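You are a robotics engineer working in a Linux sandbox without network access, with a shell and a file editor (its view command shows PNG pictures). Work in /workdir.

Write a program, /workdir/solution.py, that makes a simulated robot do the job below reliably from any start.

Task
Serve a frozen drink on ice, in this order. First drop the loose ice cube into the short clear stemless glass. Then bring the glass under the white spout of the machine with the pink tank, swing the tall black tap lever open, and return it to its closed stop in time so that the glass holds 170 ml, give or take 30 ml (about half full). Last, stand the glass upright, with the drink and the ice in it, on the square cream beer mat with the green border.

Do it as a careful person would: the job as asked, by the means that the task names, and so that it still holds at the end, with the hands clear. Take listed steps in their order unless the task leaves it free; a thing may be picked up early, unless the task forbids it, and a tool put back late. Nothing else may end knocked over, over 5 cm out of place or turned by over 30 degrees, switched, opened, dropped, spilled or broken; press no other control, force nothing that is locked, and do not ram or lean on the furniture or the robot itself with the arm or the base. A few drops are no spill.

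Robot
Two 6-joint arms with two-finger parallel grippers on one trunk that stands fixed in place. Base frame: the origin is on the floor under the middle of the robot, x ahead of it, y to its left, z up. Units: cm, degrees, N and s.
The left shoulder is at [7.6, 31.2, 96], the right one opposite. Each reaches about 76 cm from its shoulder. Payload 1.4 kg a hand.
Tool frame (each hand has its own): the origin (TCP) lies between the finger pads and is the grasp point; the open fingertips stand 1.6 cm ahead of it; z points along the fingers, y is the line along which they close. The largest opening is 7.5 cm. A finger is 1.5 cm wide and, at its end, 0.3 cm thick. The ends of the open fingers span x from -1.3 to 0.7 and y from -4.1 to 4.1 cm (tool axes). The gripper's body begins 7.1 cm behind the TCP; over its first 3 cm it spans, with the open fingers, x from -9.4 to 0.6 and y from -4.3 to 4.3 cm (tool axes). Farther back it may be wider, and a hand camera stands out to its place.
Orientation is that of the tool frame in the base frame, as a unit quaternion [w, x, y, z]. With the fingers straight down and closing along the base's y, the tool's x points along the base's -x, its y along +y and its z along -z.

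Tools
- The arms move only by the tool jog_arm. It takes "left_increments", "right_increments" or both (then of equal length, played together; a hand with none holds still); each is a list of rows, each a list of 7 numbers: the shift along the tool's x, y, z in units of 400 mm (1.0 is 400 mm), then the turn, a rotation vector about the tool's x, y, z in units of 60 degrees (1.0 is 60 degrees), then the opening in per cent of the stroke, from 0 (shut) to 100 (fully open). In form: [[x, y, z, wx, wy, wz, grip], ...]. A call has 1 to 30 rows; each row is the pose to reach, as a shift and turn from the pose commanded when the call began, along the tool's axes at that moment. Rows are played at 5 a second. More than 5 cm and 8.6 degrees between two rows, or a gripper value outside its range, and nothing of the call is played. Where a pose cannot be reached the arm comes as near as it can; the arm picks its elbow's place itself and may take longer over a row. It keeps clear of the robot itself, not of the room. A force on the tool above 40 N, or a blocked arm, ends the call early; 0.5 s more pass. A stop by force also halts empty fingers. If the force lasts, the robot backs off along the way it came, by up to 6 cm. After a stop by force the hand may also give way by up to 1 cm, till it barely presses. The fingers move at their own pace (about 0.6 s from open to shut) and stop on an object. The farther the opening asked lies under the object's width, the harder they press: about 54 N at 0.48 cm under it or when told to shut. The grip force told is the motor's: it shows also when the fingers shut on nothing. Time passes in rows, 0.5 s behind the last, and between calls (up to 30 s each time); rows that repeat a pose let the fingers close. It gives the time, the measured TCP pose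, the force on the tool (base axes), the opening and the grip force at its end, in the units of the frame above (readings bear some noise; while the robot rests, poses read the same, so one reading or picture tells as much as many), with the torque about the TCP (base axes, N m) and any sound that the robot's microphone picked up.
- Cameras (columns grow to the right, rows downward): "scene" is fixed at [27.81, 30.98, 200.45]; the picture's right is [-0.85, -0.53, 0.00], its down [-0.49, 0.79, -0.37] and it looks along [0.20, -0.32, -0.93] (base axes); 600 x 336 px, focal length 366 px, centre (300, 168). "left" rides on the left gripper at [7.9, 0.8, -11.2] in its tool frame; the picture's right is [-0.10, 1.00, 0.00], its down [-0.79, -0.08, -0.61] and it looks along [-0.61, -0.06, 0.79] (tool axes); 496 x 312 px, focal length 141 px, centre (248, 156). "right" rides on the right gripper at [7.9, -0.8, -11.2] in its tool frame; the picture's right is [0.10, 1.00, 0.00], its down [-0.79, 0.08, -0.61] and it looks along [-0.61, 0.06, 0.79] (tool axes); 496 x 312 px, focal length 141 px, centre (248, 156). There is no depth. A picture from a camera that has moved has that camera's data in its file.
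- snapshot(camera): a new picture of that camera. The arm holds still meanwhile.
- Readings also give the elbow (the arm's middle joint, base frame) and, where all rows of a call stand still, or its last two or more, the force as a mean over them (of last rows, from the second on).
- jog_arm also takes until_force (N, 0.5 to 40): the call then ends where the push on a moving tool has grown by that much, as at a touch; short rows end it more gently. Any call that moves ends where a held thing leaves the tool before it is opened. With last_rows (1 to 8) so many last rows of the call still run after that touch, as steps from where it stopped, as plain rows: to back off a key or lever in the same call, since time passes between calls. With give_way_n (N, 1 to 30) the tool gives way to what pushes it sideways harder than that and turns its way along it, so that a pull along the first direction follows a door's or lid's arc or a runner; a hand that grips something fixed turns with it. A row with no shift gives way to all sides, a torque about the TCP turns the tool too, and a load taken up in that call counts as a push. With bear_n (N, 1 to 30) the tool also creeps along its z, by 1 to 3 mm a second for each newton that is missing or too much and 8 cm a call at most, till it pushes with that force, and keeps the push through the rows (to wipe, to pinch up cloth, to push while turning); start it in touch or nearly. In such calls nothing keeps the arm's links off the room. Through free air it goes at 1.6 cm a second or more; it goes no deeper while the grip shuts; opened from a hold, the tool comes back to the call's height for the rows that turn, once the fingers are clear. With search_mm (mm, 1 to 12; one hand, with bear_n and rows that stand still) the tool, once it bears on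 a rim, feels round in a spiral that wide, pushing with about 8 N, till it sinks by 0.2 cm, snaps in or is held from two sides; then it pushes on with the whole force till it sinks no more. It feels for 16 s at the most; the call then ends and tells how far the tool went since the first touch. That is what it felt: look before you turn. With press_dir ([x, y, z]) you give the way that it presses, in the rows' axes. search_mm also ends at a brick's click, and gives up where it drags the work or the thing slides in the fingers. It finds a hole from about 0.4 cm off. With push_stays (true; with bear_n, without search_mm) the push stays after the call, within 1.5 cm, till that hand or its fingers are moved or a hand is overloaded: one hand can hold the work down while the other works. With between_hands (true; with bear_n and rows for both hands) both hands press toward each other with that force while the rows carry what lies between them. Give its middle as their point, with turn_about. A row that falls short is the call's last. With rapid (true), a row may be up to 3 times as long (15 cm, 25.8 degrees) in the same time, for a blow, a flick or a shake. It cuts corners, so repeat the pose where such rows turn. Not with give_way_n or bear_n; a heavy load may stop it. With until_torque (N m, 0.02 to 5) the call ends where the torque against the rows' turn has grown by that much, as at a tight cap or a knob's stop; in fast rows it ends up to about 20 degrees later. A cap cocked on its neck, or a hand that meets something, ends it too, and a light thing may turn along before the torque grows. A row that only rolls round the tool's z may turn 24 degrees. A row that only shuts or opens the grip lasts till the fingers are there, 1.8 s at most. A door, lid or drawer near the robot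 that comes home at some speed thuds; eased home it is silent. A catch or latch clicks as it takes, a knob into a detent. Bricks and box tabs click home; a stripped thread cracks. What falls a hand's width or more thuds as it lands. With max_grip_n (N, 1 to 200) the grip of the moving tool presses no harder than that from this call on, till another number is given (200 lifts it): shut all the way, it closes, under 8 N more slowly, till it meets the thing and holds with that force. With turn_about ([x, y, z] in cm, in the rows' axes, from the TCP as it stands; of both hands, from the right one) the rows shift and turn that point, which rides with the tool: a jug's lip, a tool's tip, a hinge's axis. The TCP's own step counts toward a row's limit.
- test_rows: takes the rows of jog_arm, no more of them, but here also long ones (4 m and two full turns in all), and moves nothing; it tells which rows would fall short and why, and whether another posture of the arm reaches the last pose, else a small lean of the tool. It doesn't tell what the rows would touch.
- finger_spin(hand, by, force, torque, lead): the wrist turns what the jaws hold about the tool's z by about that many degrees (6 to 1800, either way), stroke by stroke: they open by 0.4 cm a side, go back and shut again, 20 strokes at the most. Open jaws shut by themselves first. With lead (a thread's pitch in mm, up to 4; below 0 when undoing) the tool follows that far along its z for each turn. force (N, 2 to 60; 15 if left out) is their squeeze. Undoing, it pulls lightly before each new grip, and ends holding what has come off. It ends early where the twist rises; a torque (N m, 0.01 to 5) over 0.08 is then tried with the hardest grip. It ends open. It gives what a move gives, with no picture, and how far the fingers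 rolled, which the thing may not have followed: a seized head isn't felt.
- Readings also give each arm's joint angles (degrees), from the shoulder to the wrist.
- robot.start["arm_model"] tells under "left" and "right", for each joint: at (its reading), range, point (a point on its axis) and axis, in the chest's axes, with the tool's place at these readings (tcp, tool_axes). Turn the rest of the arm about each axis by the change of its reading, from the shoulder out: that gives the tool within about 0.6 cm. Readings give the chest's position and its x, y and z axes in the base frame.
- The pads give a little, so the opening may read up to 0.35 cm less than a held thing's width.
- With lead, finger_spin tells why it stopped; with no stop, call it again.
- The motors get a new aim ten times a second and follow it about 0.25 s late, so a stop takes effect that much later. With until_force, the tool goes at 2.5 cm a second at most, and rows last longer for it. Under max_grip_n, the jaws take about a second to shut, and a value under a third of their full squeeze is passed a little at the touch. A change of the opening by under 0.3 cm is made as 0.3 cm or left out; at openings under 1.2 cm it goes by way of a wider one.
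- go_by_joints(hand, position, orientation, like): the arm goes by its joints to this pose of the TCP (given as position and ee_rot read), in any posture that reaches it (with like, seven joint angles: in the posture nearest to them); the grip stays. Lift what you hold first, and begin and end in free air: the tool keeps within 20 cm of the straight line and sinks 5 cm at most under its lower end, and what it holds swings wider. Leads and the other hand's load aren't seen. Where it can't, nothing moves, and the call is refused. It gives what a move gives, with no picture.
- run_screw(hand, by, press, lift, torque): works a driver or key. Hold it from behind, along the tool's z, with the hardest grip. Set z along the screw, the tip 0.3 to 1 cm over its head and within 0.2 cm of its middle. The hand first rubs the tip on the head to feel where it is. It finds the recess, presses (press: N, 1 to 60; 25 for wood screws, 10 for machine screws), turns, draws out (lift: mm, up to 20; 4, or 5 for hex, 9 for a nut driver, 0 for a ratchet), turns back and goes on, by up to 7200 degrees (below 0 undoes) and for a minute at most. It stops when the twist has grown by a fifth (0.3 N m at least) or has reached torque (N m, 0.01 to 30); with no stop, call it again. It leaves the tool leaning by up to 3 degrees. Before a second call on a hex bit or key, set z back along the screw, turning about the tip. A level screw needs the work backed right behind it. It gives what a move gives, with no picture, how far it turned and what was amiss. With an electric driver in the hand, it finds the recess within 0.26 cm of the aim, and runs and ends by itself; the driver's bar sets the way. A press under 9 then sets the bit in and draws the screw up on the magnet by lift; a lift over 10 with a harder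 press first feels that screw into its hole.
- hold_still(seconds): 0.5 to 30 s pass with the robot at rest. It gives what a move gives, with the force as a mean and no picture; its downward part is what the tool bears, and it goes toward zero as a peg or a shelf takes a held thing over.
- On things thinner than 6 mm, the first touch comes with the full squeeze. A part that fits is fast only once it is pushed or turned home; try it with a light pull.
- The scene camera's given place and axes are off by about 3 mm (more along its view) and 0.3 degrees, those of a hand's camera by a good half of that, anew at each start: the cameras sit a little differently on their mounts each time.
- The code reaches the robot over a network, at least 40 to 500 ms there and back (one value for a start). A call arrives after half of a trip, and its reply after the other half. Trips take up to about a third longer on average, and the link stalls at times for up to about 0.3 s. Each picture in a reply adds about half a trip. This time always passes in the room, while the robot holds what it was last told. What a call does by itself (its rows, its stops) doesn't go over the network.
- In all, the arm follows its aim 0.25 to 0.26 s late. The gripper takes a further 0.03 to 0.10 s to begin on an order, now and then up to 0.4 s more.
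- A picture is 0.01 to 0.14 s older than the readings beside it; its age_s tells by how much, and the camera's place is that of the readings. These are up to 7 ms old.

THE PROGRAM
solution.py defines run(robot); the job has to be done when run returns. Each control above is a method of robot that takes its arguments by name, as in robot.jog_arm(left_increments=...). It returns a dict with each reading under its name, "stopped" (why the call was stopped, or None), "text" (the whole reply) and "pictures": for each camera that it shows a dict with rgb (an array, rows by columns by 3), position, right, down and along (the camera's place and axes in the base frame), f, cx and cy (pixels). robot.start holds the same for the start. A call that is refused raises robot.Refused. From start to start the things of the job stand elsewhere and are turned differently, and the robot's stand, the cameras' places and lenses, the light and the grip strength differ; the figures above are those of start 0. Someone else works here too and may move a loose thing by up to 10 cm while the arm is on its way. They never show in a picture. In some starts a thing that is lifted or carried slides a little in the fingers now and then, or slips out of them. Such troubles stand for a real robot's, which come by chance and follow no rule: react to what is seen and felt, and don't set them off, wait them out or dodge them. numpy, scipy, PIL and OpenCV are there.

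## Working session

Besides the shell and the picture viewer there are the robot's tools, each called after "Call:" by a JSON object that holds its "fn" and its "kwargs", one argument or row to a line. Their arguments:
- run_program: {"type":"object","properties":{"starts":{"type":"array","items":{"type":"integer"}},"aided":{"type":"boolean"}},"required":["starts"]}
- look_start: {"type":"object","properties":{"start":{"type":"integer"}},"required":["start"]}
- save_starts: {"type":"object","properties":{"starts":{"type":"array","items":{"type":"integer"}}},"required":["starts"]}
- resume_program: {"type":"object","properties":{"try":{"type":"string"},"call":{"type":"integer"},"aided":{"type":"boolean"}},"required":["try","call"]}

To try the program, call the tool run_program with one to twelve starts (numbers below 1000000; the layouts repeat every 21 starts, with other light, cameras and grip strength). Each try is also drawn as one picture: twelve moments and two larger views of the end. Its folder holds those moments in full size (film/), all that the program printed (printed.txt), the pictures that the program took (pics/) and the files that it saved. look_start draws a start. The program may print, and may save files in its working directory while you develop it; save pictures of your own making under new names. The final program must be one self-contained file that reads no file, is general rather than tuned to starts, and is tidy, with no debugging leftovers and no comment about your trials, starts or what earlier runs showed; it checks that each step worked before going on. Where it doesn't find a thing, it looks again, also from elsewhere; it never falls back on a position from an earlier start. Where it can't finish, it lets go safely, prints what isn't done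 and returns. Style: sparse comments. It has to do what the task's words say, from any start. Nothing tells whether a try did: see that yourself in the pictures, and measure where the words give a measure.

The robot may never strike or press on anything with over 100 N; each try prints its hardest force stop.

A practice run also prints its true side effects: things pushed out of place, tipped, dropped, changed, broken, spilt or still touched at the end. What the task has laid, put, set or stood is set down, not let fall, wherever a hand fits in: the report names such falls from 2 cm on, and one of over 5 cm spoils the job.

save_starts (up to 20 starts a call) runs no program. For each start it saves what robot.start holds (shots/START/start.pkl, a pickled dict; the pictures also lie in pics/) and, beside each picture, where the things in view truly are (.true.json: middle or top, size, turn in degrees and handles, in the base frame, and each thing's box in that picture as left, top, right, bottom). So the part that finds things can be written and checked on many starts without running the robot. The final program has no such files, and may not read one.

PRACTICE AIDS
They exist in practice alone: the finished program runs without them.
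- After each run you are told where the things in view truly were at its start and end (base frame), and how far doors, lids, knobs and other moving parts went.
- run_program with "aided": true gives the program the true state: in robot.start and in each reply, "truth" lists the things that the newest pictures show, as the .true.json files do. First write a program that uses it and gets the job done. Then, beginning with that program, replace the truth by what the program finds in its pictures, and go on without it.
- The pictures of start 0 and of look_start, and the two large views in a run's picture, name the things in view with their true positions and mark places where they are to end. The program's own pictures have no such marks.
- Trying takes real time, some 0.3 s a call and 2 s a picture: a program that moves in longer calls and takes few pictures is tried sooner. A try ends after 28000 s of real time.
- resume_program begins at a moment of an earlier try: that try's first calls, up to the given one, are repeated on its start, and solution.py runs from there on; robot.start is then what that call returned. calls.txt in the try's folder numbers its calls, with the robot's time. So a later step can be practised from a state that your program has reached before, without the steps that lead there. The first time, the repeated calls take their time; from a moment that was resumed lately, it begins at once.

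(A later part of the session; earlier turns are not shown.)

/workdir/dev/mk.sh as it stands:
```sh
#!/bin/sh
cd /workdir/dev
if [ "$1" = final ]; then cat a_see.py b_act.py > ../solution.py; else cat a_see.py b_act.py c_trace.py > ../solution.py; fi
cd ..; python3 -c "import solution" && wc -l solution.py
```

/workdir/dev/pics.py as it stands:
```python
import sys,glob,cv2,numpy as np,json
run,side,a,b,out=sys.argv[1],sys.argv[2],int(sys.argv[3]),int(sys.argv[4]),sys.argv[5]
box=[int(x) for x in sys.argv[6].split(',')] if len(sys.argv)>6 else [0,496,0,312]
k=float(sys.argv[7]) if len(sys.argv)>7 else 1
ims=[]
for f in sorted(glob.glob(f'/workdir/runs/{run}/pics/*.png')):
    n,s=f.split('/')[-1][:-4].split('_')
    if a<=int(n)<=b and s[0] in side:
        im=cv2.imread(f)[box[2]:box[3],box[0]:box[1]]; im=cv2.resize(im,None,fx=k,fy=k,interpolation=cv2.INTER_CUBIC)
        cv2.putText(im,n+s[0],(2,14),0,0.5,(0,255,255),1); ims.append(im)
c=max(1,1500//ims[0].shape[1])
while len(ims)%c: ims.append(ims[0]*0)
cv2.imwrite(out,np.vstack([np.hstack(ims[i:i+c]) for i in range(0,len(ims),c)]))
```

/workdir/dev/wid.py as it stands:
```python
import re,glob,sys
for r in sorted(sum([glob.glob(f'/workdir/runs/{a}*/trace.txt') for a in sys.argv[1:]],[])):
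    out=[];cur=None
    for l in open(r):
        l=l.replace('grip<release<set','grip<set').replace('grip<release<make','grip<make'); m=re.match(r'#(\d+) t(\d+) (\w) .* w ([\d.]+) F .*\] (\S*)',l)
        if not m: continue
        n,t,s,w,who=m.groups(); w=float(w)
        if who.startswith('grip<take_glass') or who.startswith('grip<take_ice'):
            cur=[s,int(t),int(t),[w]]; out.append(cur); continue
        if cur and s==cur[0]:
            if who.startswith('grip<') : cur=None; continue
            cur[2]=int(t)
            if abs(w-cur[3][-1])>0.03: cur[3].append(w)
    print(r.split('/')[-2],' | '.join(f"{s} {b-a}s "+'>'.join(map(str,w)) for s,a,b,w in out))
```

```bash
cd /workdir && python3 dev/wid.py 056 057; for r in 154 175 173; do echo == $r; grep -n -B4 -A1 "STOPPED" runs/057_start$r/trace.txt | cut -c1-165 | grep -v "look \|snap\|TRUE cube"; done | head -60
```

```text
056_start150 l 12s 2.37>2.34 | r 13s 7.18>7.01>4.94 | r 13s 7.02>6.75 | r 26s 7.15
056_start154 l 12s 2.35 | r 4s 6.86>4.82 | r 0s 6.77 | r 9s 6.97>6.76>4.0 | r 0s 6.58 | r 23s 6.96 | r 0s 6.68 | r 11s 6.96>4.88 | r 0s 6.77 | r 20s 7.05>6.94 | l 23s 7.24>7.07
056_start174 l 11s 2.38 | r 29s 7.06 | r 31s 7.06>6.91 | l 20s 6.8
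056_start175 l 11s 2.35 | r 14s 7.03>4.62
057_start150 l 10s 2.37 | r 26s 6.94 | r 25s 6.98
057_start154 l 12s 2.37 | r 5s 6.86>0.0 | r 0s 6.79 | r 25s 6.96 | r 28s 6.94>6.83 | l 25s 6.9>6.81
057_start160 l 17s 2.41 | r 27s 6.96 | r 31s 7.07>6.96 | l 22s 6.99>6.88
057_start173 r 4s 7.01>0.0 | r 4s 7.15>0.0 | r 0s 6.78 | r 22s 7.11 | l 13s 2.35 | r 0s 6.59 | r 20s 6.94>6.73 | r 0s 6.78 | r 12s 6.93 | r 13s 6.8>0.0
057_start175 l 12s 2.35 | r 8s 6.92>5.94 | r 15s 6.83>6.69 | r 9s 6.83>6.8>6.64 | r 9s 6.86 | r 0s 6.72 | r 27s 6.92 | l 4s 7.03>7.08>0.0 | l 0s 6.72 | l 23s 7.03>6.97
== 154
92-      TRUE glass [54.3, 1.5, 95.5] 2 None
93-#67 t121 r [55.4  1.2 98.9] [32.2 22.6  0. ] trim [0.  0.  0.9 0.  0.  0. ] w 6.86 F [1.2, 0.5, -3.9] ease<reach<carry<bring_to_spout
95-      TRUE glass [55.0, -0.3, 94.6] 0 None
96:      STOPPED stopped in row 10 (right hand): the held thing left the tool; the commanded pose is now the measured
97-#68 t123 r [ 56.9  -1.5 100.8] [29.4 19.7 -0. ] trim [0. 0. 0. 0. 0. 0.] w 0.0 F [-0.9, 1.0, 0.3] ease<stride<convey<carry<bring_to_spout
== 175
406-      TRUE glass [53.3, 1.5, 94.6] 0 None
407-#249 t426 l [ 54.3   1.6 100.8] [-30.6  23.4  -0. ] trim [0.  0.  0.9 0.  0.  0. ] w 7.08 F [1.3, -0.4, -3.3] ease<reach<carry<serve
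409:      STOPPED stopped in row 1 (left hand): the held thing left the tool; the commanded pose is now the measured o
410-#250 t427 l [ 54.8   1.4 102.2] [-30.5  21.    0. ] trim [0. 0. 0. 0. 0. 0.] w 0.0 F [-0.5, -0.2, -0.3] settle<reach<carry<serve
== 173
57-#45 t72 r [65.4 -4.4 97.9] [23.6 20.5  0.1] trim [ 0.  -0.1 -1.1 -0.2  0.6  0.3] w 7.01 F [-1.0, 0.4, 0.9] grip<take_glass<move_aside<add_ice
58-      TRUE glass [64.9, -4.2, 95.6] 2 None
59-#46 t74 r [65.2 -4.3 99. ] [23.7 22.5  0. ] trim [0.  0.  0.9 0.  0.  0. ] w 7.01 F [8.6, 3.6, -1.6] ease<reach<carry<move_aside<add_ice
60-      TRUE glass [64.5, -4.3, 94.6] 0 None
61:      STOPPED stopped in row 6 (right hand): the held thing left the tool; the commanded pose is now the measured 
62-#47 t76 r [ 64.1  -5.  100.4] [23.3 20.1 -0.1] trim [0. 0. 0. 0. 0. 0.] w 0.0 F [-0.5, -0.1, 0.1] ease<stride<convey<carry<move_aside<add_ice
--
95-#76 t121 r [64.5 -4.3 97.6] [23.7 21.3 -0.1] trim [ 0.   0.2 -0.1  0.   0.2  0.2] w 7.15 F [-0.5, -0.2, -0.1] grip<take_glass<move_aside<add_ice
96-      TRUE glass [64.4, -4.2, 95.5] 1 None
97-#77 t123 r [64.6 -4.3 98.7] [23.7 22.3 -0.2] trim [0.  0.  0.9 0.  0.  0. ] w 7.15 F [-0.9, -0.6, -4.6] ease<reach<carry<move_aside<add_ice
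98-      TRUE glass [65.8, -7.2, 94.6] 0 None
99:      STOPPED stopped in row 5 (right hand): the held thing left the tool; the commanded pose is now the measured 
100-#78 t125 r [ 63.8  -4.7 100.6] [23.9 19.4 -0.1] trim [0. 0. 0. 0. 0. 0.] w 0.0 F [-4.5, -2.0, -0.9] ease<stride<convey<carry<move_aside<add_ice
--
425-      TRUE glass [58.3, -17.4, 99.0] 1 None
426-#284 t460 r [ 58.2 -17.4 101.8] [13.5 21.9  0.1] trim [0. 0. 0. 0. 0. 0.] w 6.8 F [-4.4, -1.8, -4.8] ease<stride<convey<carry<move_aside<serve
428-      TRUE glass [57.5, -9.1, 93.8] 85 None
429:      STOPPED stopped in row 6 (right hand): the held thing left the tool; the commanded pose is now the measured 
430-#285 t463 r [ 59.  -11.3 104.8] [19.2 16.6 -0. ] trim [0. 0. 0. 0. 0. 0.] w 0.0 F [0.6, -0.3, -0.4] ease<stride<convey<carry<move_aside<serve
```

```bash
cd /workdir && sh dev/mk.sh final && awk 'length>120' solution.py && python3 -c "import solution" && grep -n "GLASS_SQUEEZE =" solution.py && cp solution.py dev/final_3.py && diff dev/final_2.py solution.py; grep -nE "truth|open\(|pickle|trace" solution.py
```

```text
1255 solution.py
619:GLASS_SQUEEZE = 18  # a harder one shoots the tapered glass out, should it slip
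523,524c523
<             self.grip(OPEN)
<             if self.reading[self.side + '_grasp_force'] < 4:
---
>             if self.grip(OPEN) > 6 and self.reading[self.side + '_grasp_force'] < 4:
529a529,537
>     def release_over_rim(self):
>         """Shut fingertips may be inside the glass, and would catch it by the rim if they opened wide there."""
>         position, axes = self.pose()
>         self.sag = 0.0
>         if self.width() < 5.5:
>             self.grip(self.grip(0, GLASS_SQUEEZE) + 1.5)
>             self.reach((position + 2 * UP - 2 * axes[:, 2], axes), 0.6, 1.5)
>         self.release()
> 
849a858
>             arm.release_over_rim()
1197a1207,1209
>             elif arm.holding == 'glass':
>                 self.glass = self.standing(arm.pose()[0])
>                 arm.release_over_rim()
1199,1201d1210
<                 if arm.holding == 'glass':
<                     self.glass = self.standing(arm.pose()[0])
<                 arm.sag = 0.0
```

Call:
{"fn": "run_program", "kwargs": {
  "starts": [176,177,178,179,180,181,182,183,185,186,187,188]
}}

```text
start 176: the program ran to its end; ended at 414 s after 238 calls; force stops 0; side effects: none; picture: runs/058_start176/film.png
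truly, at the start (base frame, cm): ice cube middle [49.0, 20.9, 91.2], turned 5.0 degrees; juice glass middle [58.0, -1.2, 94.6], turned 45.0 degrees; beer mat middle [59.1, 22.7, 90.1], turned 14.0 degrees; wine valve stopper middle [62.6, 38.0, 91.5], turned 90.0 degrees; finished riesling bottle middle [55.0, 50.0, 105.1], turned -90.0 degrees; frozen drink machine chill switch middle [66.3, -31.5, 109.4], turned to -20.0 degrees (shut -20.0, open 20.0); frozen drink machine stir switch middle [66.3, -16.5, 109.4], turned to -20.0 degrees (shut -20.0, open 20.0); lid middle [55.0, 50.0, 119.5], turned -90.0 degrees; tongs middle [55.5, 70.3, 91.5], turned 100.0 degrees; wine dispenser red wine button middle [67.3, -50.5, 113.8], slid to -0.0 (shut 0.0, open 0.3); mixer cabinet left door middle [48.9, 33.7, 47.0], turned to 0.0 degrees (shut 0.0, open 100.0); cup cabinet top drawer middle [63.5, -60.0, 69.2], slid to 0.0 (shut 0.0, open 38.0); frozen drink tap middle [59.2, -24.0, 126.5], turned to -0.0 degrees (shut 0.0, open 35.0)
truly, at the end (base frame, cm): juice glass middle [59.5, 22.7, 94.8], turned 75.0 degrees; beer mat middle [59.1, 22.7, 90.1], turned 14.0 degrees; wine valve stopper middle [52.6, 38.0, 91.5], turned 90.0 degrees; lid middle [55.0, 50.0, 119.5], turned -90.0 degrees; finished riesling bottle middle [55.0, 50.0, 105.1], turned -90.0 degrees; frozen drink tap middle [59.2, -24.0, 126.5], turned to -0.0 degrees (shut 0.0, open 35.0); frozen drink machine chill switch middle [66.3, -31.5, 109.4], turned to -20.0 degrees (shut -20.0, open 20.0); wine valve stopper middle [62.6, 38.0, 91.5], turned 90.0 degrees; frozen drink machine stir switch middle [66.3, -16.5, 109.4], turned to -20.0 degrees (shut -20.0, open 20.0); wine dispenser red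 wine button middle [67.3, -50.5, 113.8], slid to -0.0 (shut 0.0, open 0.3); glass froster frost button middle [78.6, 46.0, 115.2], slid to -0.0 (shut 0.0, open 0.3)
truly, parts that move: frozen drink machine chill switch turns from -20 (shut) to 20 (open) degrees: -20 at the start, -20 to -20 on the way, -20 at the end; frozen drink machine stir switch turns from -20 (shut) to 20 (open) degrees: -20 at the start, -20 to -20 on the way, -20 at the end; wine dispenser red wine button slides from 0 (shut) to 3 (open) mm: -0 at the start, -0 to -0 on the way, -0 at the end; mixer cabinet left door turns from 0 (shut) to 100 (open) degrees: 0 at the start, 0 to 0 on the way, 0 at the end; cup cabinet top drawer slides from 0 (shut) to 380 (open) mm: 0 at the start, 0 to 0 on the way, 0 at the end; frozen drink tap turns from 0 (shut) to 35 (open) degrees: -0 at the start, -0 to 30.2 on the way, -0 at the end; glass froster frost button slides from 0 (shut) to 3 (open) mm: -0 at the start, -0 to -0 on the way, -0 at the end; soda carbonator head slides from 0 (shut) to 40 (open) mm: 1.2 at the start, 1.2 to 1.2 on the way, 1.2 at the end
Setback: the right arm stopped in row 10 (right hand): the held thing left the tool; the commanded pose is now the measured one
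Setback: the glass slips
Served about 161 ml on ice.

start 177: the program ran to its end; ended at 309 s after 196 calls; force stops 0; side effects: none; picture: runs/058_start177/film.png
truly, at the start (base frame, cm): ice cube middle [57.7, 38.3, 91.2], turned -94.0 degrees; juice glass middle [56.2, 0.1, 94.6], turned -133.0 degrees; beer mat middle [57.7, 13.9, 90.1], turned -36.0 degrees; wine valve stopper middle [56.0, 46.7, 91.5], turned 90.0 degrees; finished riesling bottle middle [55.0, 55.0, 105.1], turned -90.0 degrees; tongs middle [55.5, 75.3, 91.5], turned 100.0 degrees; frozen drink machine chill switch middle [66.3, -26.5, 109.4], turned to -20.0 degrees (shut -20.0, open 20.0); frozen drink machine stir switch middle [66.3, -11.5, 109.4], turned to -20.0 degrees (shut -20.0, open 20.0); lid middle [55.0, 55.0, 119.5], turned -90.0 degrees; cup cabinet top drawer middle [63.5, -55.0, 69.2], slid to 0.0 (shut 0.0, open 38.0); wine dispenser red wine button middle [67.3, -45.5, 113.8], slid to -0.0 (shut 0.0, open 0.3); frozen drink tap middle [59.2, -19.0, 126.5], turned to -0.0 degrees (shut 0.0, open 35.0)
truly, at the end (base frame, cm): juice glass middle [58.8, 14.5, 94.8], turned -123.0 degrees; beer mat middle [58.0, 14.1, 90.1], turned -36.0 degrees; lid middle [55.0, 55.0, 119.5], turned -90.0 degrees; finished riesling bottle middle [55.0, 55.0, 105.1], turned -90.0 degrees; frozen drink machine chill switch middle [66.3, -26.5, 109.4], turned to -20.0 degrees (shut -20.0, open 20.0); wine valve stopper middle [56.0, 46.7, 91.5], turned 90.0 degrees; frozen drink tap middle [59.2, -19.0, 126.5], turned to -0.0 degrees (shut 0.0, open 35.0); wine dispenser red wine button middle [67.3, -45.5, 113.8], slid to -0.0 (shut 0.0, open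 0.3); frozen drink machine stir switch middle [66.3, -11.5, 109.4], turned to -20.0 degrees (shut -20.0, open 20.0); wine valve stopper middle [66.0, 46.7, 91.5], turned 90.0 degrees; wine dispenser size dial middle [66.2, -62.0, 118.5], turned to 60.0 degrees (shut 0.0, open 120.0)
truly, parts that move: frozen drink machine chill switch turns from -20 (shut) to 20 (open) degrees: -20 at the start, -20 to -20 on the way, -20 at the end; frozen drink machine stir switch turns from -20 (shut) to 20 (open) degrees: -20 at the start, -20 to -20 on the way, -20 at the end; cup cabinet top drawer slides from 0 (shut) to 380 (open) mm: 0 at the start, 0 to 0 on the way, 0 at the end; wine dispenser red wine button slides from 0 (shut) to 3 (open) mm: -0 at the start, -0 to -0 on the way, -0 at the end; frozen drink tap turns from 0 (shut) to 35 (open) degrees: -0 at the start, -0 to 31.7 on the way, -0 at the end; wine dispenser size dial turns from 0 (shut) to 120 (open) degrees: 60 at the start, 60 to 60 on the way, 60 at the end; soda carbonator head slides from 0 (shut) to 40 (open) mm: 1.2 at the start, 1.2 to 1.2 on the way, 1.2 at the end; ice crusher crank turns from 0 (shut) to 360 (open) degrees: -0 at the start, -0 to -0 on the way, -0 at the end
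Served about 164 ml on ice.

start 178: the program ran to its end; ended at 365 s after 210 calls; force stops 0; side effects: none; picture: runs/058_start178/film.png
truly, at the start (base frame, cm): ice cube middle [50.0, 19.0, 91.2], turned 53.0 degrees; juice glass middle [52.8, 7.8, 94.6], turned -113.0 degrees; beer mat middle [69.0, 25.8, 90.1], turned -60.0 degrees; wine valve stopper middle [49.6, 43.0, 91.5], turned 90.0 degrees; wine valve stopper middle [59.6, 43.0, 91.5], turned 90.0 degrees; finished riesling bottle middle [55.0, 55.0, 105.1], turned -90.0 degrees; frozen drink machine chill switch middle [66.3, -26.5, 109.4], turned to -20.0 degrees (shut -20.0, open 20.0); cup cabinet top drawer middle [63.5, -55.0, 69.2], slid to 0.0 (shut 0.0, open 38.0); lid middle [55.0, 55.0, 119.5], turned -90.0 degrees; mixer cabinet left door middle [48.9, 38.7, 47.0], turned to 0.0 degrees (shut 0.0, open 100.0); frozen drink tap middle [59.2, -19.0, 126.5], turned to -0.0 degrees (shut 0.0, open 35.0)
truly, at the end (base frame, cm): juice glass middle [69.3, 25.2, 94.8], turned -91.0 degrees; beer mat middle [69.1, 25.8, 90.1], turned -60.0 degrees; wine valve stopper middle [49.6, 43.0, 91.5], turned 90.0 degrees; lid middle [55.0, 55.0, 119.5], turned -90.0 degrees; finished riesling bottle middle [55.0, 55.0, 105.1], turned -90.0 degrees; frozen drink machine chill switch middle [66.3, -26.5, 109.4], turned to -20.0 degrees (shut -20.0, open 20.0); frozen drink tap middle [59.2, -19.0, 126.5], turned to -0.0 degrees (shut 0.0, open 35.0); wine valve stopper middle [59.6, 43.0, 91.5], turned 90.0 degrees; wine dispenser red wine button middle [67.3, -45.5, 113.8], slid to -0.0 (shut 0.0, open 0.3); frozen drink machine stir switch middle [66.3, -11.5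, 109.4], turned to -20.0 degrees (shut -20.0, open 20.0); glass froster frost button middle [75.6, 51.0, 115.2], slid to -0.0 (shut 0.0, open 0.3)
truly, parts that move: frozen drink machine chill switch turns from -20 (shut) to 20 (open) degrees: -20 at the start, -20 to -20 on the way, -20 at the end; cup cabinet top drawer slides from 0 (shut) to 380 (open) mm: 0 at the start, 0 to 0 on the way, 0 at the end; mixer cabinet left door turns from 0 (shut) to 100 (open) degrees: 0 at the start, 0 to 0 on the way, 0 at the end; frozen drink tap turns from 0 (shut) to 35 (open) degrees: -0 at the start, -0 to 30.1 on the way, -0 at the end; glass froster frost button slides from 0 (shut) to 3 (open) mm: -0 at the start, -0 to -0 on the way, -0 at the end; frozen drink machine stir switch turns from -20 (shut) to 20 (open) degrees: -20 at the start, -20 to -20 on the way, -20 at the end; wine dispenser red wine button slides from 0 (shut) to 3 (open) mm: -0 at the start, -0 to -0 on the way, -0 at the end; wine dispenser size dial turns from 0 (shut) to 120 (open) degrees: 60 at the start, 60 to 60 on the way, 60 at the end
Served about 161 ml on ice.

start 179: the program ran to its end; ended at 363 s after 214 calls; force stops 0; side effects: none; picture: runs/058_start179/film.png
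truly, at the start (base frame, cm): ice cube middle [52.1, 19.2, 91.2], turned 132.0 degrees; juice glass middle [53.7, -5.8, 94.6], turned -101.0 degrees; beer mat middle [60.8, 13.9, 90.1], turned 79.0 degrees; wine valve stopper middle [60.9, 38.0, 91.5], turned 90.0 degrees; finished riesling bottle middle [55.0, 50.0, 105.1], turned -90.0 degrees; frozen drink machine stir switch middle [66.3, -16.5, 109.4], turned to -20.0 degrees (shut -20.0, open 20.0); lid middle [55.0, 50.0, 119.5], turned -90.0 degrees; mixer cabinet left door middle [48.9, 33.7, 47.0], turned to 0.0 degrees (shut 0.0, open 100.0); tongs middle [55.5, 70.3, 91.5], turned 100.0 degrees; cup cabinet top drawer middle [63.5, -60.0, 69.2], slid to 0.0 (shut 0.0, open 38.0); frozen drink tap middle [59.2, -24.0, 126.5], turned to -0.0 degrees (shut 0.0, open 35.0)
truly, at the end (base frame, cm): juice glass middle [60.8, 13.4, 94.8], turned -76.0 degrees; beer mat middle [60.9, 13.9, 90.1], turned 79.0 degrees; finished riesling bottle middle [55.0, 50.0, 105.1], turned -90.0 degrees; lid middle [55.0, 50.0, 119.5], turned -90.0 degrees; frozen drink tap middle [59.2, -24.0, 126.5], turned to -0.0 degrees (shut 0.0, open 35.0); frozen drink machine chill switch middle [66.3, -31.5, 109.4], turned to -20.0 degrees (shut -20.0, open 20.0); wine valve stopper middle [60.9, 38.0, 91.5], turned 90.0 degrees; frozen drink machine stir switch middle [66.3, -16.5, 109.4], turned to -20.0 degrees (shut -20.0, open 20.0); wine dispenser red wine button middle [67.3, -50.5, 113.8], slid to -0.0 (shut 0.0, open 0.3); glass froster frost button middle [76.9, 46.0, 115.2], slid to -0.0 (shut 0.0, open 0.3)
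truly, parts that move: frozen drink machine stir switch turns from -20 (shut) to 20 (open) degrees: -20 at the start, -20 to -20 on the way, -20 at the end; mixer cabinet left door turns from 0 (shut) to 100 (open) degrees: 0 at the start, 0 to 0 on the way, 0 at the end; cup cabinet top drawer slides from 0 (shut) to 380 (open) mm: 0 at the start, 0 to 0 on the way, 0 at the end; frozen drink tap turns from 0 (shut) to 35 (open) degrees: -0 at the start, -0 to 33.4 on the way, -0 at the end; frozen drink machine chill switch turns from -20 (shut) to 20 (open) degrees: -20 at the start, -20 to -20 on the way, -20 at the end; glass froster frost button slides from 0 (shut) to 3 (open) mm: -0 at the start, -0 to -0 on the way, -0 at the end; wine dispenser red wine button slides from 0 (shut) to 3 (open) mm: -0 at the start, -0 to -0 on the way, -0 at the end; soda carbonator head slides from 0 (shut) to 40 (open) mm: 1.2 at the start, 1.2 to 1.2 on the way, 1.2 at the end
Setback: the right arm stopped in row 7 (right hand): the held thing left the tool; the commanded pose is now the measured one
Served about 171 ml on ice.

start 180: the program ran to its end; ended at 336 s after 210 calls; force stops 0; side effects: none; picture: runs/058_start180/film.png
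truly, at the start (base frame, cm): ice cube middle [49.6, 24.8, 91.2], turned 88.0 degrees; juice glass middle [57.0, 0.9, 94.6], turned -176.0 degrees; beer mat middle [58.6, 15.6, 90.1], turned 82.0 degrees; wine valve stopper middle [58.2, 38.0, 91.5], turned 90.0 degrees; finished riesling bottle middle [55.0, 50.0, 105.1], turned -90.0 degrees; frozen drink machine chill switch middle [66.3, -31.5, 109.4], turned to -20.0 degrees (shut -20.0, open 20.0); lid middle [55.0, 50.0, 119.5], turned -90.0 degrees; tongs middle [55.5, 70.3, 91.5], turned 100.0 degrees; mixer cabinet left door middle [48.9, 33.7, 47.0], turned to 0.0 degrees (shut 0.0, open 100.0); cup cabinet top drawer middle [63.5, -60.0, 69.2], slid to 0.0 (shut 0.0, open 38.0); frozen drink tap middle [59.2, -24.0, 126.5], turned to -0.0 degrees (shut 0.0, open 35.0)
truly, at the end (base frame, cm): juice glass middle [59.0, 15.0, 94.8], turned -158.0 degrees; beer mat middle [58.6, 15.6, 90.1], turned 82.0 degrees; wine valve stopper middle [48.2, 38.0, 91.5], turned 90.0 degrees; lid middle [55.0, 50.0, 119.5], turned -90.0 degrees; finished riesling bottle middle [55.0, 50.0, 105.1], turned -90.0 degrees; frozen drink tap middle [59.2, -24.0, 126.5], turned to -0.0 degrees (shut 0.0, open 35.0); wine valve stopper middle [58.2, 38.0, 91.5], turned 90.0 degrees; frozen drink machine chill switch middle [66.3, -31.5, 109.4], turned to -20.0 degrees (shut -20.0, open 20.0); frozen drink machine stir switch middle [66.3, -16.5, 109.4], turned to -20.0 degrees (shut -20.0, open 20.0); wine dispenser red wine button middle [67.3, -50.5, 113.8], slid to -0.0 (shut 0.0, open 0.3); glass froster frost button middle [74.2, 46.0, 115.2], slid to -0.0 (shut 0.0, open 0.3)
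truly, parts that move: frozen drink machine chill switch turns from -20 (shut) to 20 (open) degrees: -20 at the start, -20 to -20 on the way, -20 at the end; mixer cabinet left door turns from 0 (shut) to 100 (open) degrees: 0 at the start, 0 to 0 on the way, 0 at the end; cup cabinet top drawer slides from 0 (shut) to 380 (open) mm: 0 at the start, 0 to 0 on the way, 0 at the end; frozen drink tap turns from 0 (shut) to 35 (open) degrees: -0 at the start, -0 to 34.9 on the way, -0 at the end; glass froster frost button slides from 0 (shut) to 3 (open) mm: -0 at the start, -0 to -0 on the way, -0 at the end; frozen drink machine stir switch turns from -20 (shut) to 20 (open) degrees: -20 at the start, -20 to -20 on the way, -20 at the end; wine dispenser red wine button slides from 0 (shut) to 3 (open) mm: -0 at the start, -0 to -0 on the way, -0 at the end; soda carbonator head slides from 0 (shut) to 40 (open) mm: 1.2 at the start, 1.2 to 1.2 on the way, 1.2 at the end
Setback: the ice cube is not where it was
Served about 171 ml on ice.

start 181: the program ran to its end; ended at 365 s after 213 calls; force stops 0; side effects: none; picture: runs/058_start181/film.png
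truly, at the start (base frame, cm): ice cube middle [52.5, 9.6, 91.2], turned -13.0 degrees; juice glass middle [54.3, -7.3, 94.6], turned -160.0 degrees; beer mat middle [63.9, 11.8, 90.1], turned 12.0 degrees; wine valve stopper middle [53.5, 38.0, 91.5], turned 90.0 degrees; wine valve stopper middle [63.5, 38.0, 91.5], turned 90.0 degrees; finished riesling bottle middle [60.0, 50.0, 105.1], turned -90.0 degrees; frozen drink machine chill switch middle [71.3, -31.5, 109.4], turned to -20.0 degrees (shut -20.0, open 20.0); frozen drink machine stir switch middle [71.3, -16.5, 109.4], turned to -20.0 degrees (shut -20.0, open 20.0); lid middle [60.0, 50.0, 119.5], turned -90.0 degrees; mixer cabinet left door middle [53.9, 33.7, 47.0], turned to 0.0 degrees (shut 0.0, open 100.0); tongs middle [60.5, 70.3, 91.5], turned 100.0 degrees
truly, at the end (base frame, cm): juice glass middle [64.3, 11.9, 94.8], turned -156.0 degrees; beer mat middle [63.9, 11.8, 90.1], turned 12.0 degrees; wine valve stopper middle [53.5, 38.0, 91.5], turned 90.0 degrees; lid middle [60.0, 50.0, 119.5], turned -90.0 degrees; finished riesling bottle middle [60.0, 50.0, 105.1], turned -90.0 degrees; frozen drink tap middle [64.2, -24.0, 126.5], turned to -0.0 degrees (shut 0.0, open 35.0); wine valve stopper middle [63.5, 38.0, 91.5], turned 90.0 degrees; frozen drink machine chill switch middle [71.3, -31.5, 109.4], turned to -20.0 degrees (shut -20.0, open 20.0); frozen drink machine stir switch middle [71.3, -16.5, 109.4], turned to -20.0 degrees (shut -20.0, open 20.0); wine dispenser red wine button middle [72.3, -50.5, 113.8], slid to -0.0 (shut 0.0, open 0.3); glass froster frost button middle [79.5, 46.0, 115.2], slid to -0.0 (shut 0.0, open 0.3)
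truly, parts that move: frozen drink machine chill switch turns from -20 (shut) to 20 (open) degrees: -20 at the start, -20 to -20 on the way, -20 at the end; frozen drink machine stir switch turns from -20 (shut) to 20 (open) degrees: -20 at the start, -20 to -20 on the way, -20 at the end; mixer cabinet left door turns from 0 (shut) to 100 (open) degrees: 0 at the start, 0 to 0 on the way, 0 at the end; frozen drink tap turns from 0 (shut) to 35 (open) degrees: -0 at the start, -0 to 34.9 on the way, -0 at the end; wine dispenser red wine button slides from 0 (shut) to 3 (open) mm: -0 at the start, -0 to -0 on the way, -0 at the end; soda carbonator head slides from 0 (shut) to 40 (open) mm: 1.2 at the start, 1.2 to 1.2 on the way, 1.2 at the end; glass froster frost button slides from 0 (shut) to 3 (open) mm: -0 at the start, -0 to -0 on the way, -0 at the end; wine vacuum pump head slides from 0 (shut) to 40 (open) mm: 0.2 at the start, 0.2 to 0.2 on the way, 0.2 at the end
Setback: the right arm stopped in row 7 (right hand): the held thing left the tool; the commanded pose is now the measured one
Served about 170 ml on ice.

start 182: the program ran to its end; ended at 401 s after 221 calls; force stops 0; side effects: none; picture: runs/058_start182/film.png
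truly, at the start (base frame, cm): ice cube middle [51.4, 24.2, 91.2], turned 56.0 degrees; juice glass middle [55.8, -8.1, 94.6], turned 169.0 degrees; beer mat middle [54.1, 8.6, 90.1], turned 58.0 degrees; finished riesling bottle middle [55.0, 45.0, 105.1], turned -90.0 degrees; frozen drink machine stir switch middle [66.3, -21.5, 109.4], turned to -20.0 degrees (shut -20.0, open 20.0); lid middle [55.0, 45.0, 119.5], turned -90.0 degrees; tongs middle [55.5, 65.3, 91.5], turned 100.0 degrees; frozen drink tap middle [59.2, -29.0, 126.5], turned to -0.0 degrees (shut 0.0, open 35.0); mixer cabinet left door middle [48.9, 28.7, 47.0], turned to 0.0 degrees (shut 0.0, open 100.0)
truly, at the end (base frame, cm): juice glass middle [54.8, 8.6, 94.8], turned -157.0 degrees; beer mat middle [54.2, 8.7, 90.1], turned 58.0 degrees; wine valve stopper middle [49.5, 33.0, 91.5], turned 90.0 degrees; lid middle [55.0, 45.0, 119.5], turned -90.0 degrees; finished riesling bottle middle [55.0, 45.0, 105.1], turned -90.0 degrees; frozen drink tap middle [59.2, -29.0, 126.5], turned to -0.0 degrees (shut 0.0, open 35.0); wine valve stopper middle [59.5, 33.0, 91.5], turned 90.0 degrees; frozen drink machine stir switch middle [66.3, -21.5, 109.4], turned to -20.0 degrees (shut -20.0, open 20.0); wine dispenser red wine button middle [67.3, -55.5, 113.8], slid to -0.0 (shut 0.0, open 0.3); glass froster frost button middle [75.5, 41.0, 115.2], slid to -0.0 (shut 0.0, open 0.3); tongs middle [55.5, 65.3, 91.5], turned 100.0 degrees
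truly, parts that move: frozen drink machine stir switch turns from -20 (shut) to 20 (open) degrees: -20 at the start, -20 to -20 on the way, -20 at the end; frozen drink tap turns from 0 (shut) to 35 (open) degrees: -0 at the start, -0 to 34.5 on the way, -0 at the end; mixer cabinet left door turns from 0 (shut) to 100 (open) degrees: 0 at the start, 0 to 0 on the way, 0 at the end; glass froster frost button slides from 0 (shut) to 3 (open) mm: -0 at the start, -0 to -0 on the way, -0 at the end; frozen drink machine chill switch turns from -20 (shut) to 20 (open) degrees: -20 at the start, -20 to -20 on the way, -20 at the end; soda carbonator head slides from 0 (shut) to 40 (open) mm: 1.2 at the start, 1.2 to 1.2 on the way, 1.2 at the end; wine dispenser red wine button slides from 0 (shut) to 3 (open) mm: -0 at the start, -0 to -0 on the way, -0 at the end; wine dispenser size dial turns from 0 (shut) to 120 (open) degrees: 60 at the start, 60 to 60 on the way, 60 at the end
Setback: the right arm stopped in row 10 (right hand): the held thing left the tool; the commanded pose is now the measured one
Setback: the right arm stopped in row 3 (right hand): the held thing left the tool; the commanded pose is now the measured one
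Served about 170 ml on ice.

start 183: the program ran to its end; ended at 354 s after 199 calls; force stops 0; side effects: none; picture: runs/058_start183/film.png
truly, at the start (base frame, cm): ice cube middle [58.2, 25.0, 91.2], turned -3.0 degrees; juice glass middle [60.0, -9.7, 94.6], turned 125.0 degrees; beer mat middle [63.5, 8.8, 90.1], turned 113.0 degrees; wine valve stopper middle [55.3, 33.0, 91.5], turned 90.0 degrees; wine valve stopper middle [65.3, 33.0, 91.5], turned 90.0 degrees; finished riesling bottle middle [60.0, 45.0, 105.1], turned -90.0 degrees; frozen drink machine stir switch middle [71.3, -21.5, 109.4], turned to -20.0 degrees (shut -20.0, open 20.0); tongs middle [60.5, 65.3, 91.5], turned 100.0 degrees; mixer cabinet left door middle [53.9, 28.7, 47.0], turned to 0.0 degrees (shut 0.0, open 100.0)
truly, at the end (base frame, cm): juice glass middle [64.0, 8.2, 94.8], turned 143.0 degrees; beer mat middle [63.7, 8.7, 90.1], turned 113.0 degrees; wine valve stopper middle [55.3, 33.0, 91.5], turned 90.0 degrees; finished riesling bottle middle [60.0, 45.0, 105.1], turned -90.0 degrees; frozen drink tap middle [64.2, -29.0, 126.5], turned to -0.0 degrees (shut 0.0, open 35.0); wine valve stopper middle [65.3, 33.0, 91.5], turned 90.0 degrees; frozen drink machine stir switch middle [71.3, -21.5, 109.4], turned to -20.0 degrees (shut -20.0, open 20.0); wine dispenser red wine button middle [72.3, -55.5, 113.8], slid to -0.0 (shut 0.0, open 0.3)
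truly, parts that move: frozen drink machine stir switch turns from -20 (shut) to 20 (open) degrees: -20 at the start, -20 to -20 on the way, -20 at the end; mixer cabinet left door turns from 0 (shut) to 100 (open) degrees: 0 at the start, 0 to 0 on the way, 0 at the end; frozen drink machine chill switch turns from -20 (shut) to 20 (open) degrees: -20 at the start, -20 to -20 on the way, -20 at the end; frozen drink tap turns from 0 (shut) to 35 (open) degrees: -0 at the start, -0 to 33.9 on the way, -0 at the end; wine dispenser red wine button slides from 0 (shut) to 3 (open) mm: -0 at the start, -0 to -0 on the way, -0 at the end; soda carbonator head slides from 0 (shut) to 40 (open) mm: 1.2 at the start, 1.2 to 1.2 on the way, 1.2 at the end; soda carbonator gas button slides from 0 (shut) to 3 (open) mm: -0 at the start, -0 to -0 on the way, -0 at the end; soda carbonator gas valve turns from 0 (shut) to 90 (open) degrees: 0 at the start, 0 to 0 on the way, 0 at the end
Served about 165 ml on ice.

start 185: the program ran to its end; ended at 334 s after 178 calls; force stops 0; side effects: none; picture: runs/058_start185/film.png
truly, at the start (base frame, cm): ice cube middle [57.8, 19.4, 91.2], turned -9.0 degrees; juice glass middle [57.7, -10.6, 94.6], turned -96.0 degrees; beer mat middle [51.9, 3.3, 90.1], turned -133.0 degrees; wine valve stopper middle [51.1, 33.0, 91.5], turned 90.0 degrees; wine valve stopper middle [61.1, 33.0, 91.5], turned 90.0 degrees; finished riesling bottle middle [55.0, 45.0, 105.1], turned -90.0 degrees; frozen drink machine chill switch middle [66.3, -36.5, 109.4], turned to -20.0 degrees (shut -20.0, open 20.0); frozen drink machine stir switch middle [66.3, -21.5, 109.4], turned to -20.0 degrees (shut -20.0, open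 20.0); lid middle [55.0, 45.0, 119.5], turned -90.0 degrees; tongs middle [55.5, 65.3, 91.5], turned 100.0 degrees; mixer cabinet left door middle [48.9, 28.7, 47.0], turned to 0.0 degrees (shut 0.0, open 100.0); frozen drink tap middle [59.2, -29.0, 126.5], turned to -0.0 degrees (shut 0.0, open 35.0)
truly, at the end (base frame, cm): juice glass middle [52.5, 3.7, 94.8], turned -81.0 degrees; beer mat middle [52.0, 3.4, 90.1], turned -133.0 degrees; lid middle [55.0, 45.0, 119.5], turned -90.0 degrees; finished riesling bottle middle [55.0, 45.0, 105.1], turned -90.0 degrees; wine valve stopper middle [51.1, 33.0, 91.5], turned 90.0 degrees; frozen drink tap middle [59.2, -29.0, 126.5], turned to -0.0 degrees (shut 0.0, open 35.0); frozen drink machine chill switch middle [66.3, -36.5, 109.4], turned to -20.0 degrees (shut -20.0, open 20.0); wine valve stopper middle [61.1, 33.0, 91.5], turned 90.0 degrees; frozen drink machine stir switch middle [66.3, -21.5, 109.4], turned to -20.0 degrees (shut -20.0, open 20.0); glass froster frost button middle [77.1, 41.0, 115.2], slid to -0.0 (shut 0.0, open 0.3); tongs middle [55.5, 65.3, 91.5], turned 100.0 degrees
truly, parts that move: frozen drink machine chill switch turns from -20 (shut) to 20 (open) degrees: -20 at the start, -20 to -20 on the way, -20 at the end; frozen drink machine stir switch turns from -20 (shut) to 20 (open) degrees: -20 at the start, -20 to -20 on the way, -20 at the end; mixer cabinet left door turns from 0 (shut) to 100 (open) degrees: 0 at the start, 0 to 0 on the way, 0 at the end; frozen drink tap turns from 0 (shut) to 35 (open) degrees: -0 at the start, -0 to 33.6 on the way, -0 at the end; glass froster frost button slides from 0 (shut) to 3 (open) mm: -0 at the start, -0 to -0 on the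 way, -0 at the end; wine dispenser red wine button slides from 0 (shut) to 3 (open) mm: -0 at the start, -0 to -0 on the way, -0 at the end; soda carbonator head slides from 0 (shut) to 40 (open) mm: 1.2 at the start, 1.2 to 1.2 on the way, 1.2 at the end; wine vacuum pump head slides from 0 (shut) to 40 (open) mm: 0.2 at the start, 0.2 to 0.2 on the way, 0.2 at the end
Served about 173 ml on ice.

start 186: the program ran to its end; ended at 470 s after 242 calls; force stops 0; side effects: none; picture: runs/058_start186/film.png
truly, at the start (base frame, cm): ice cube middle [56.9, 16.9, 91.2], turned 43.0 degrees; juice glass middle [68.7, -5.8, 94.6], turned 137.0 degrees; beer mat middle [65.2, 8.4, 90.1], turned -95.0 degrees; wine valve stopper middle [66.3, 33.0, 91.5], turned 90.0 degrees; finished riesling bottle middle [60.0, 45.0, 105.1], turned -90.0 degrees; wine valve stopper middle [76.3, 33.0, 91.5], turned 90.0 degrees; frozen drink machine chill switch middle [71.3, -36.5, 109.4], turned to -20.0 degrees (shut -20.0, open 20.0); lid middle [60.0, 45.0, 119.5], turned -90.0 degrees; tongs middle [60.5, 65.3, 91.5], turned 100.0 degrees; mixer cabinet left door middle [53.9, 28.7, 47.0], turned to 0.0 degrees (shut 0.0, open 100.0)
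truly, at the end (base frame, cm): juice glass middle [65.3, 7.8, 94.8], turned 150.0 degrees; beer mat middle [65.4, 8.3, 90.1], turned -95.0 degrees; lid middle [60.0, 45.0, 119.5], turned -90.0 degrees; finished riesling bottle middle [60.0, 45.0, 105.1], turned -90.0 degrees; frozen drink tap middle [64.2, -29.0, 126.5], turned to -0.0 degrees (shut 0.0, open 35.0); frozen drink machine chill switch middle [71.3, -36.5, 109.4], turned to -20.0 degrees (shut -20.0, open 20.0); wine valve stopper middle [66.3, 33.0, 91.5], turned 90.0 degrees; frozen drink machine stir switch middle [71.3, -21.5, 109.4], turned to -20.0 degrees (shut -20.0, open 20.0); wine dispenser red wine button middle [72.3, -55.5, 113.8], slid to -0.0 (shut 0.0, open 0.3); tongs middle [60.5, 65.3, 91.5], turned 100.0 degrees; wine valve stopper middle [76.3, 33.0, 91.5], turned 90.0 degrees
truly, parts that move: frozen drink machine chill switch turns from -20 (shut) to 20 (open) degrees: -20 at the start, -20 to -20 on the way, -20 at the end; mixer cabinet left door turns from 0 (shut) to 100 (open) degrees: 0 at the start, 0 to 0 on the way, 0 at the end; frozen drink machine stir switch turns from -20 (shut) to 20 (open) degrees: -20 at the start, -20 to -20 on the way, -20 at the end; frozen drink tap turns from 0 (shut) to 35 (open) degrees: -0 at the start, -0 to 31.5 on the way, -0 at the end; wine dispenser red wine button slides from 0 (shut) to 3 (open) mm: -0 at the start, -0 to -0 on the way, -0 at the end; soda carbonator head slides from 0 (shut) to 40 (open) mm: 1.2 at the start, 1.2 to 1.2 on the way, 1.2 at the end; wine vacuum pump head slides from 0 (shut) to 40 (open) mm: 0.2 at the start, 0.2 to 0.2 on the way, 0.2 at the end; wine dispenser size dial turns from 0 (shut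) to 120 (open) degrees: 60 at the start, 60 to 60 on the way, 60 at the end
Served about 175 ml on ice.

start 187: the program ran to its end; ended at 392 s after 245 calls; force stops 0; side effects: none; picture: runs/058_start187/film.png
truly, at the start (base frame, cm): ice cube middle [47.2, 30.3, 91.2], turned -100.0 degrees; juice glass middle [58.1, 1.5, 94.6], turned 121.0 degrees; beer mat middle [61.3, 19.7, 90.1], turned -122.0 degrees; finished riesling bottle middle [55.0, 55.0, 105.1], turned -90.0 degrees; wine valve stopper middle [56.0, 39.1, 91.5], turned 90.0 degrees; tongs middle [55.5, 75.3, 91.5], turned 100.0 degrees; frozen drink machine stir switch middle [66.3, -11.5, 109.4], turned to -20.0 degrees (shut -20.0, open 20.0); wine valve stopper middle [66.0, 39.1, 91.5], turned 90.0 degrees; cup cabinet top drawer middle [63.5, -55.0, 69.2], slid to 0.0 (shut 0.0, open 38.0); lid middle [55.0, 55.0, 119.5], turned -90.0 degrees; frozen drink tap middle [59.2, -19.0, 126.5], turned to -0.0 degrees (shut 0.0, open 35.0)
truly, at the end (base frame, cm): juice glass middle [61.4, 19.8, 94.8], turned 141.0 degrees; beer mat middle [61.3, 19.7, 90.1], turned -121.0 degrees; wine valve stopper middle [56.0, 39.1, 91.5], turned 90.0 degrees; finished riesling bottle middle [55.0, 55.0, 105.1], turned -90.0 degrees; lid middle [55.0, 55.0, 119.5], turned -90.0 degrees; frozen drink machine chill switch middle [66.3, -26.5, 109.4], turned to -20.0 degrees (shut -20.0, open 20.0); frozen drink tap middle [59.2, -19.0, 126.5], turned to -0.0 degrees (shut 0.0, open 35.0); wine dispenser red wine button middle [67.3, -45.5, 113.8], slid to -0.0 (shut 0.0, open 0.3); wine valve stopper middle [66.0, 39.1, 91.5], turned 90.0 degrees; frozen drink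 machine stir switch middle [66.3, -11.5, 109.4], turned to -20.0 degrees (shut -20.0, open 20.0); wine dispenser size dial middle [66.2, -62.0, 118.5], turned to 60.0 degrees (shut 0.0, open 120.0)
truly, parts that move: frozen drink machine stir switch turns from -20 (shut) to 20 (open) degrees: -20 at the start, -20 to -20 on the way, -20 at the end; cup cabinet top drawer slides from 0 (shut) to 380 (open) mm: 0 at the start, 0 to 0 on the way, 0 at the end; frozen drink tap turns from 0 (shut) to 35 (open) degrees: -0 at the start, -0 to 31.5 on the way, -0 at the end; frozen drink machine chill switch turns from -20 (shut) to 20 (open) degrees: -20 at the start, -20 to -20 on the way, -20 at the end; wine dispenser red wine button slides from 0 (shut) to 3 (open) mm: -0 at the start, -0 to -0 on the way, -0 at the end; wine dispenser size dial turns from 0 (shut) to 120 (open) degrees: 60 at the start, 60 to 60 on the way, 60 at the end; soda carbonator head slides from 0 (shut) to 40 (open) mm: 1.2 at the start, 1.2 to 1.2 on the way, 1.2 at the end; glass froster frost button slides from 0 (shut) to 3 (open) mm: -0 at the start, -0 to -0 on the way, -0 at the end
Setback: the glass keeps moving
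Setback: the glass keeps moving
Served about 167 ml on ice.

start 188: the program ran to its end; ended at 374 s after 232 calls; force stops 0; side effects: none; picture: runs/058_start188/film.png
truly, at the start (base frame, cm): ice cube middle [65.1, 27.2, 91.2], turned 147.0 degrees; juice glass middle [52.2, 7.0, 94.6], turned -60.0 degrees; beer mat middle [65.0, 10.0, 90.1], turned 11.0 degrees; wine valve stopper middle [56.0, 38.3, 91.5], turned 90.0 degrees; wine valve stopper middle [66.0, 38.3, 91.5], turned 90.0 degrees; finished riesling bottle middle [55.0, 55.0, 105.1], turned -90.0 degrees; frozen drink machine chill switch middle [66.3, -26.5, 109.4], turned to -20.0 degrees (shut -20.0, open 20.0); frozen drink machine stir switch middle [66.3, -11.5, 109.4], turned to -20.0 degrees (shut -20.0, open 20.0); cup cabinet top drawer middle [63.5, -55.0, 69.2], slid to 0.0 (shut 0.0, open 38.0); lid middle [55.0, 55.0, 119.5], turned -90.0 degrees; mixer cabinet left door middle [48.9, 38.7, 47.0], turned to 0.0 degrees (shut 0.0, open 100.0); frozen drink tap middle [59.2, -19.0, 126.5], turned to -0.0 degrees (shut 0.0, open 35.0)
truly, at the end (base frame, cm): juice glass middle [64.9, 9.8, 94.8], turned -49.0 degrees; beer mat middle [64.6, 10.0, 90.1], turned 12.0 degrees; wine valve stopper middle [56.0, 38.3, 91.5], turned 91.0 degrees; lid middle [55.0, 55.0, 119.5], turned -90.0 degrees; finished riesling bottle middle [55.0, 55.0, 105.1], turned -90.0 degrees; frozen drink machine chill switch middle [66.3, -26.5, 109.4], turned to -20.0 degrees (shut -20.0, open 20.0); frozen drink tap middle [59.2, -19.0, 126.5], turned to -0.0 degrees (shut 0.0, open 35.0); wine dispenser red wine button middle [67.3, -45.5, 113.8], slid to -0.0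 (shut 0.0, open 0.3); wine valve stopper middle [66.0, 38.3, 91.5], turned 90.0 degrees; frozen drink machine stir switch middle [66.3, -11.5, 109.4], turned to -20.0 degrees (shut -20.0, open 20.0); wine dispenser size dial middle [66.2, -62.0, 118.5], turned to 60.0 degrees (shut 0.0, open 120.0)
truly, parts that move: frozen drink machine chill switch turns from -20 (shut) to 20 (open) degrees: -20 at the start, -20 to -20 on the way, -20 at the end; frozen drink machine stir switch turns from -20 (shut) to 20 (open) degrees: -20 at the start, -20 to -20 on the way, -20 at the end; cup cabinet top drawer slides from 0 (shut) to 380 (open) mm: 0 at the start, 0 to 0 on the way, 0 at the end; mixer cabinet left door turns from 0 (shut) to 100 (open) degrees: 0 at the start, 0 to 0 on the way, 0 at the end; frozen drink tap turns from 0 (shut) to 35 (open) degrees: -0 at the start, -0 to 34.4 on the way, -0 at the end; wine dispenser red wine button slides from 0 (shut) to 3 (open) mm: -0 at the start, -0 to -0 on the way, -0 at the end; wine dispenser size dial turns from 0 (shut) to 120 (open) degrees: 60 at the start, 60 to 60 on the way, 60 at the end; soda carbonator head slides from 0 (shut) to 40 (open) mm: 1.2 at the start, 1.2 to 1.2 on the way, 1.2 at the end
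Setback: the left arm stopped in row 8 (left hand): the held thing left the tool; the commanded pose is now the measured one
Served about 175 ml on ice.
```

```bash
cd /workdir && python3 - <<'EOF'
import glob,cv2,numpy as np
ims=[]
for d in sorted(glob.glob('runs/058_*')):
    f=sorted(glob.glob(d+'/pics/*.png'))[-1]
    im=cv2.resize(cv2.imread(f)[10:130,188:308],None,fx=3,fy=3,interpolation=cv2.INTER_CUBIC)[::-1,::-1].copy()
    cv2.putText(im,d[-3:],(4,20),0,0.7,(0,255,255),2); ims.append(im)
cv2.imwrite('out/b.png',np.vstack([np.hstack(ims[i:i+4]) for i in (0,4,8)]))
EOF
ls runs/058_start187/pics/*.png | xargs -n1 basename | tr '\n' ' '; python3 dev/pics.py 058_start187 lr 28 150 out/a.png 148,348,0,160 1.05
```

```text
000_left.png 000_right.png 000_scene.png 006_left.png 012_right.png 016_right.png 020_right.png 025_left.png 030_right.png 035_left.png 039_left.png 043_left.png 047_left.png 057_left.png 065_left.png 073_right.png 076_right.png 105_right.png 109_right.png 119_left.png 120_left.png 125_left.png 127_left.png 129_left.png 131_left.png 133_left.png 135_left.png 137_left.png 140_left.png 142_left.png 145_left.png 147_left.png 150_left.png 153_left.png 155_left.png 158_left.png 161_left.png 163_left.png 167_left.png 170_left.png 172_left.png 176_left.png 180_left.png 185_right.png 189_right.png 192_right.png 196_left.png 200_left.png 205_right.png 208_right.png 212_right.png 217_left.png 220_left.png 225_right.png 228_right.png 253_left.png 256_left.png 259_left.png 282_left.png 
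```

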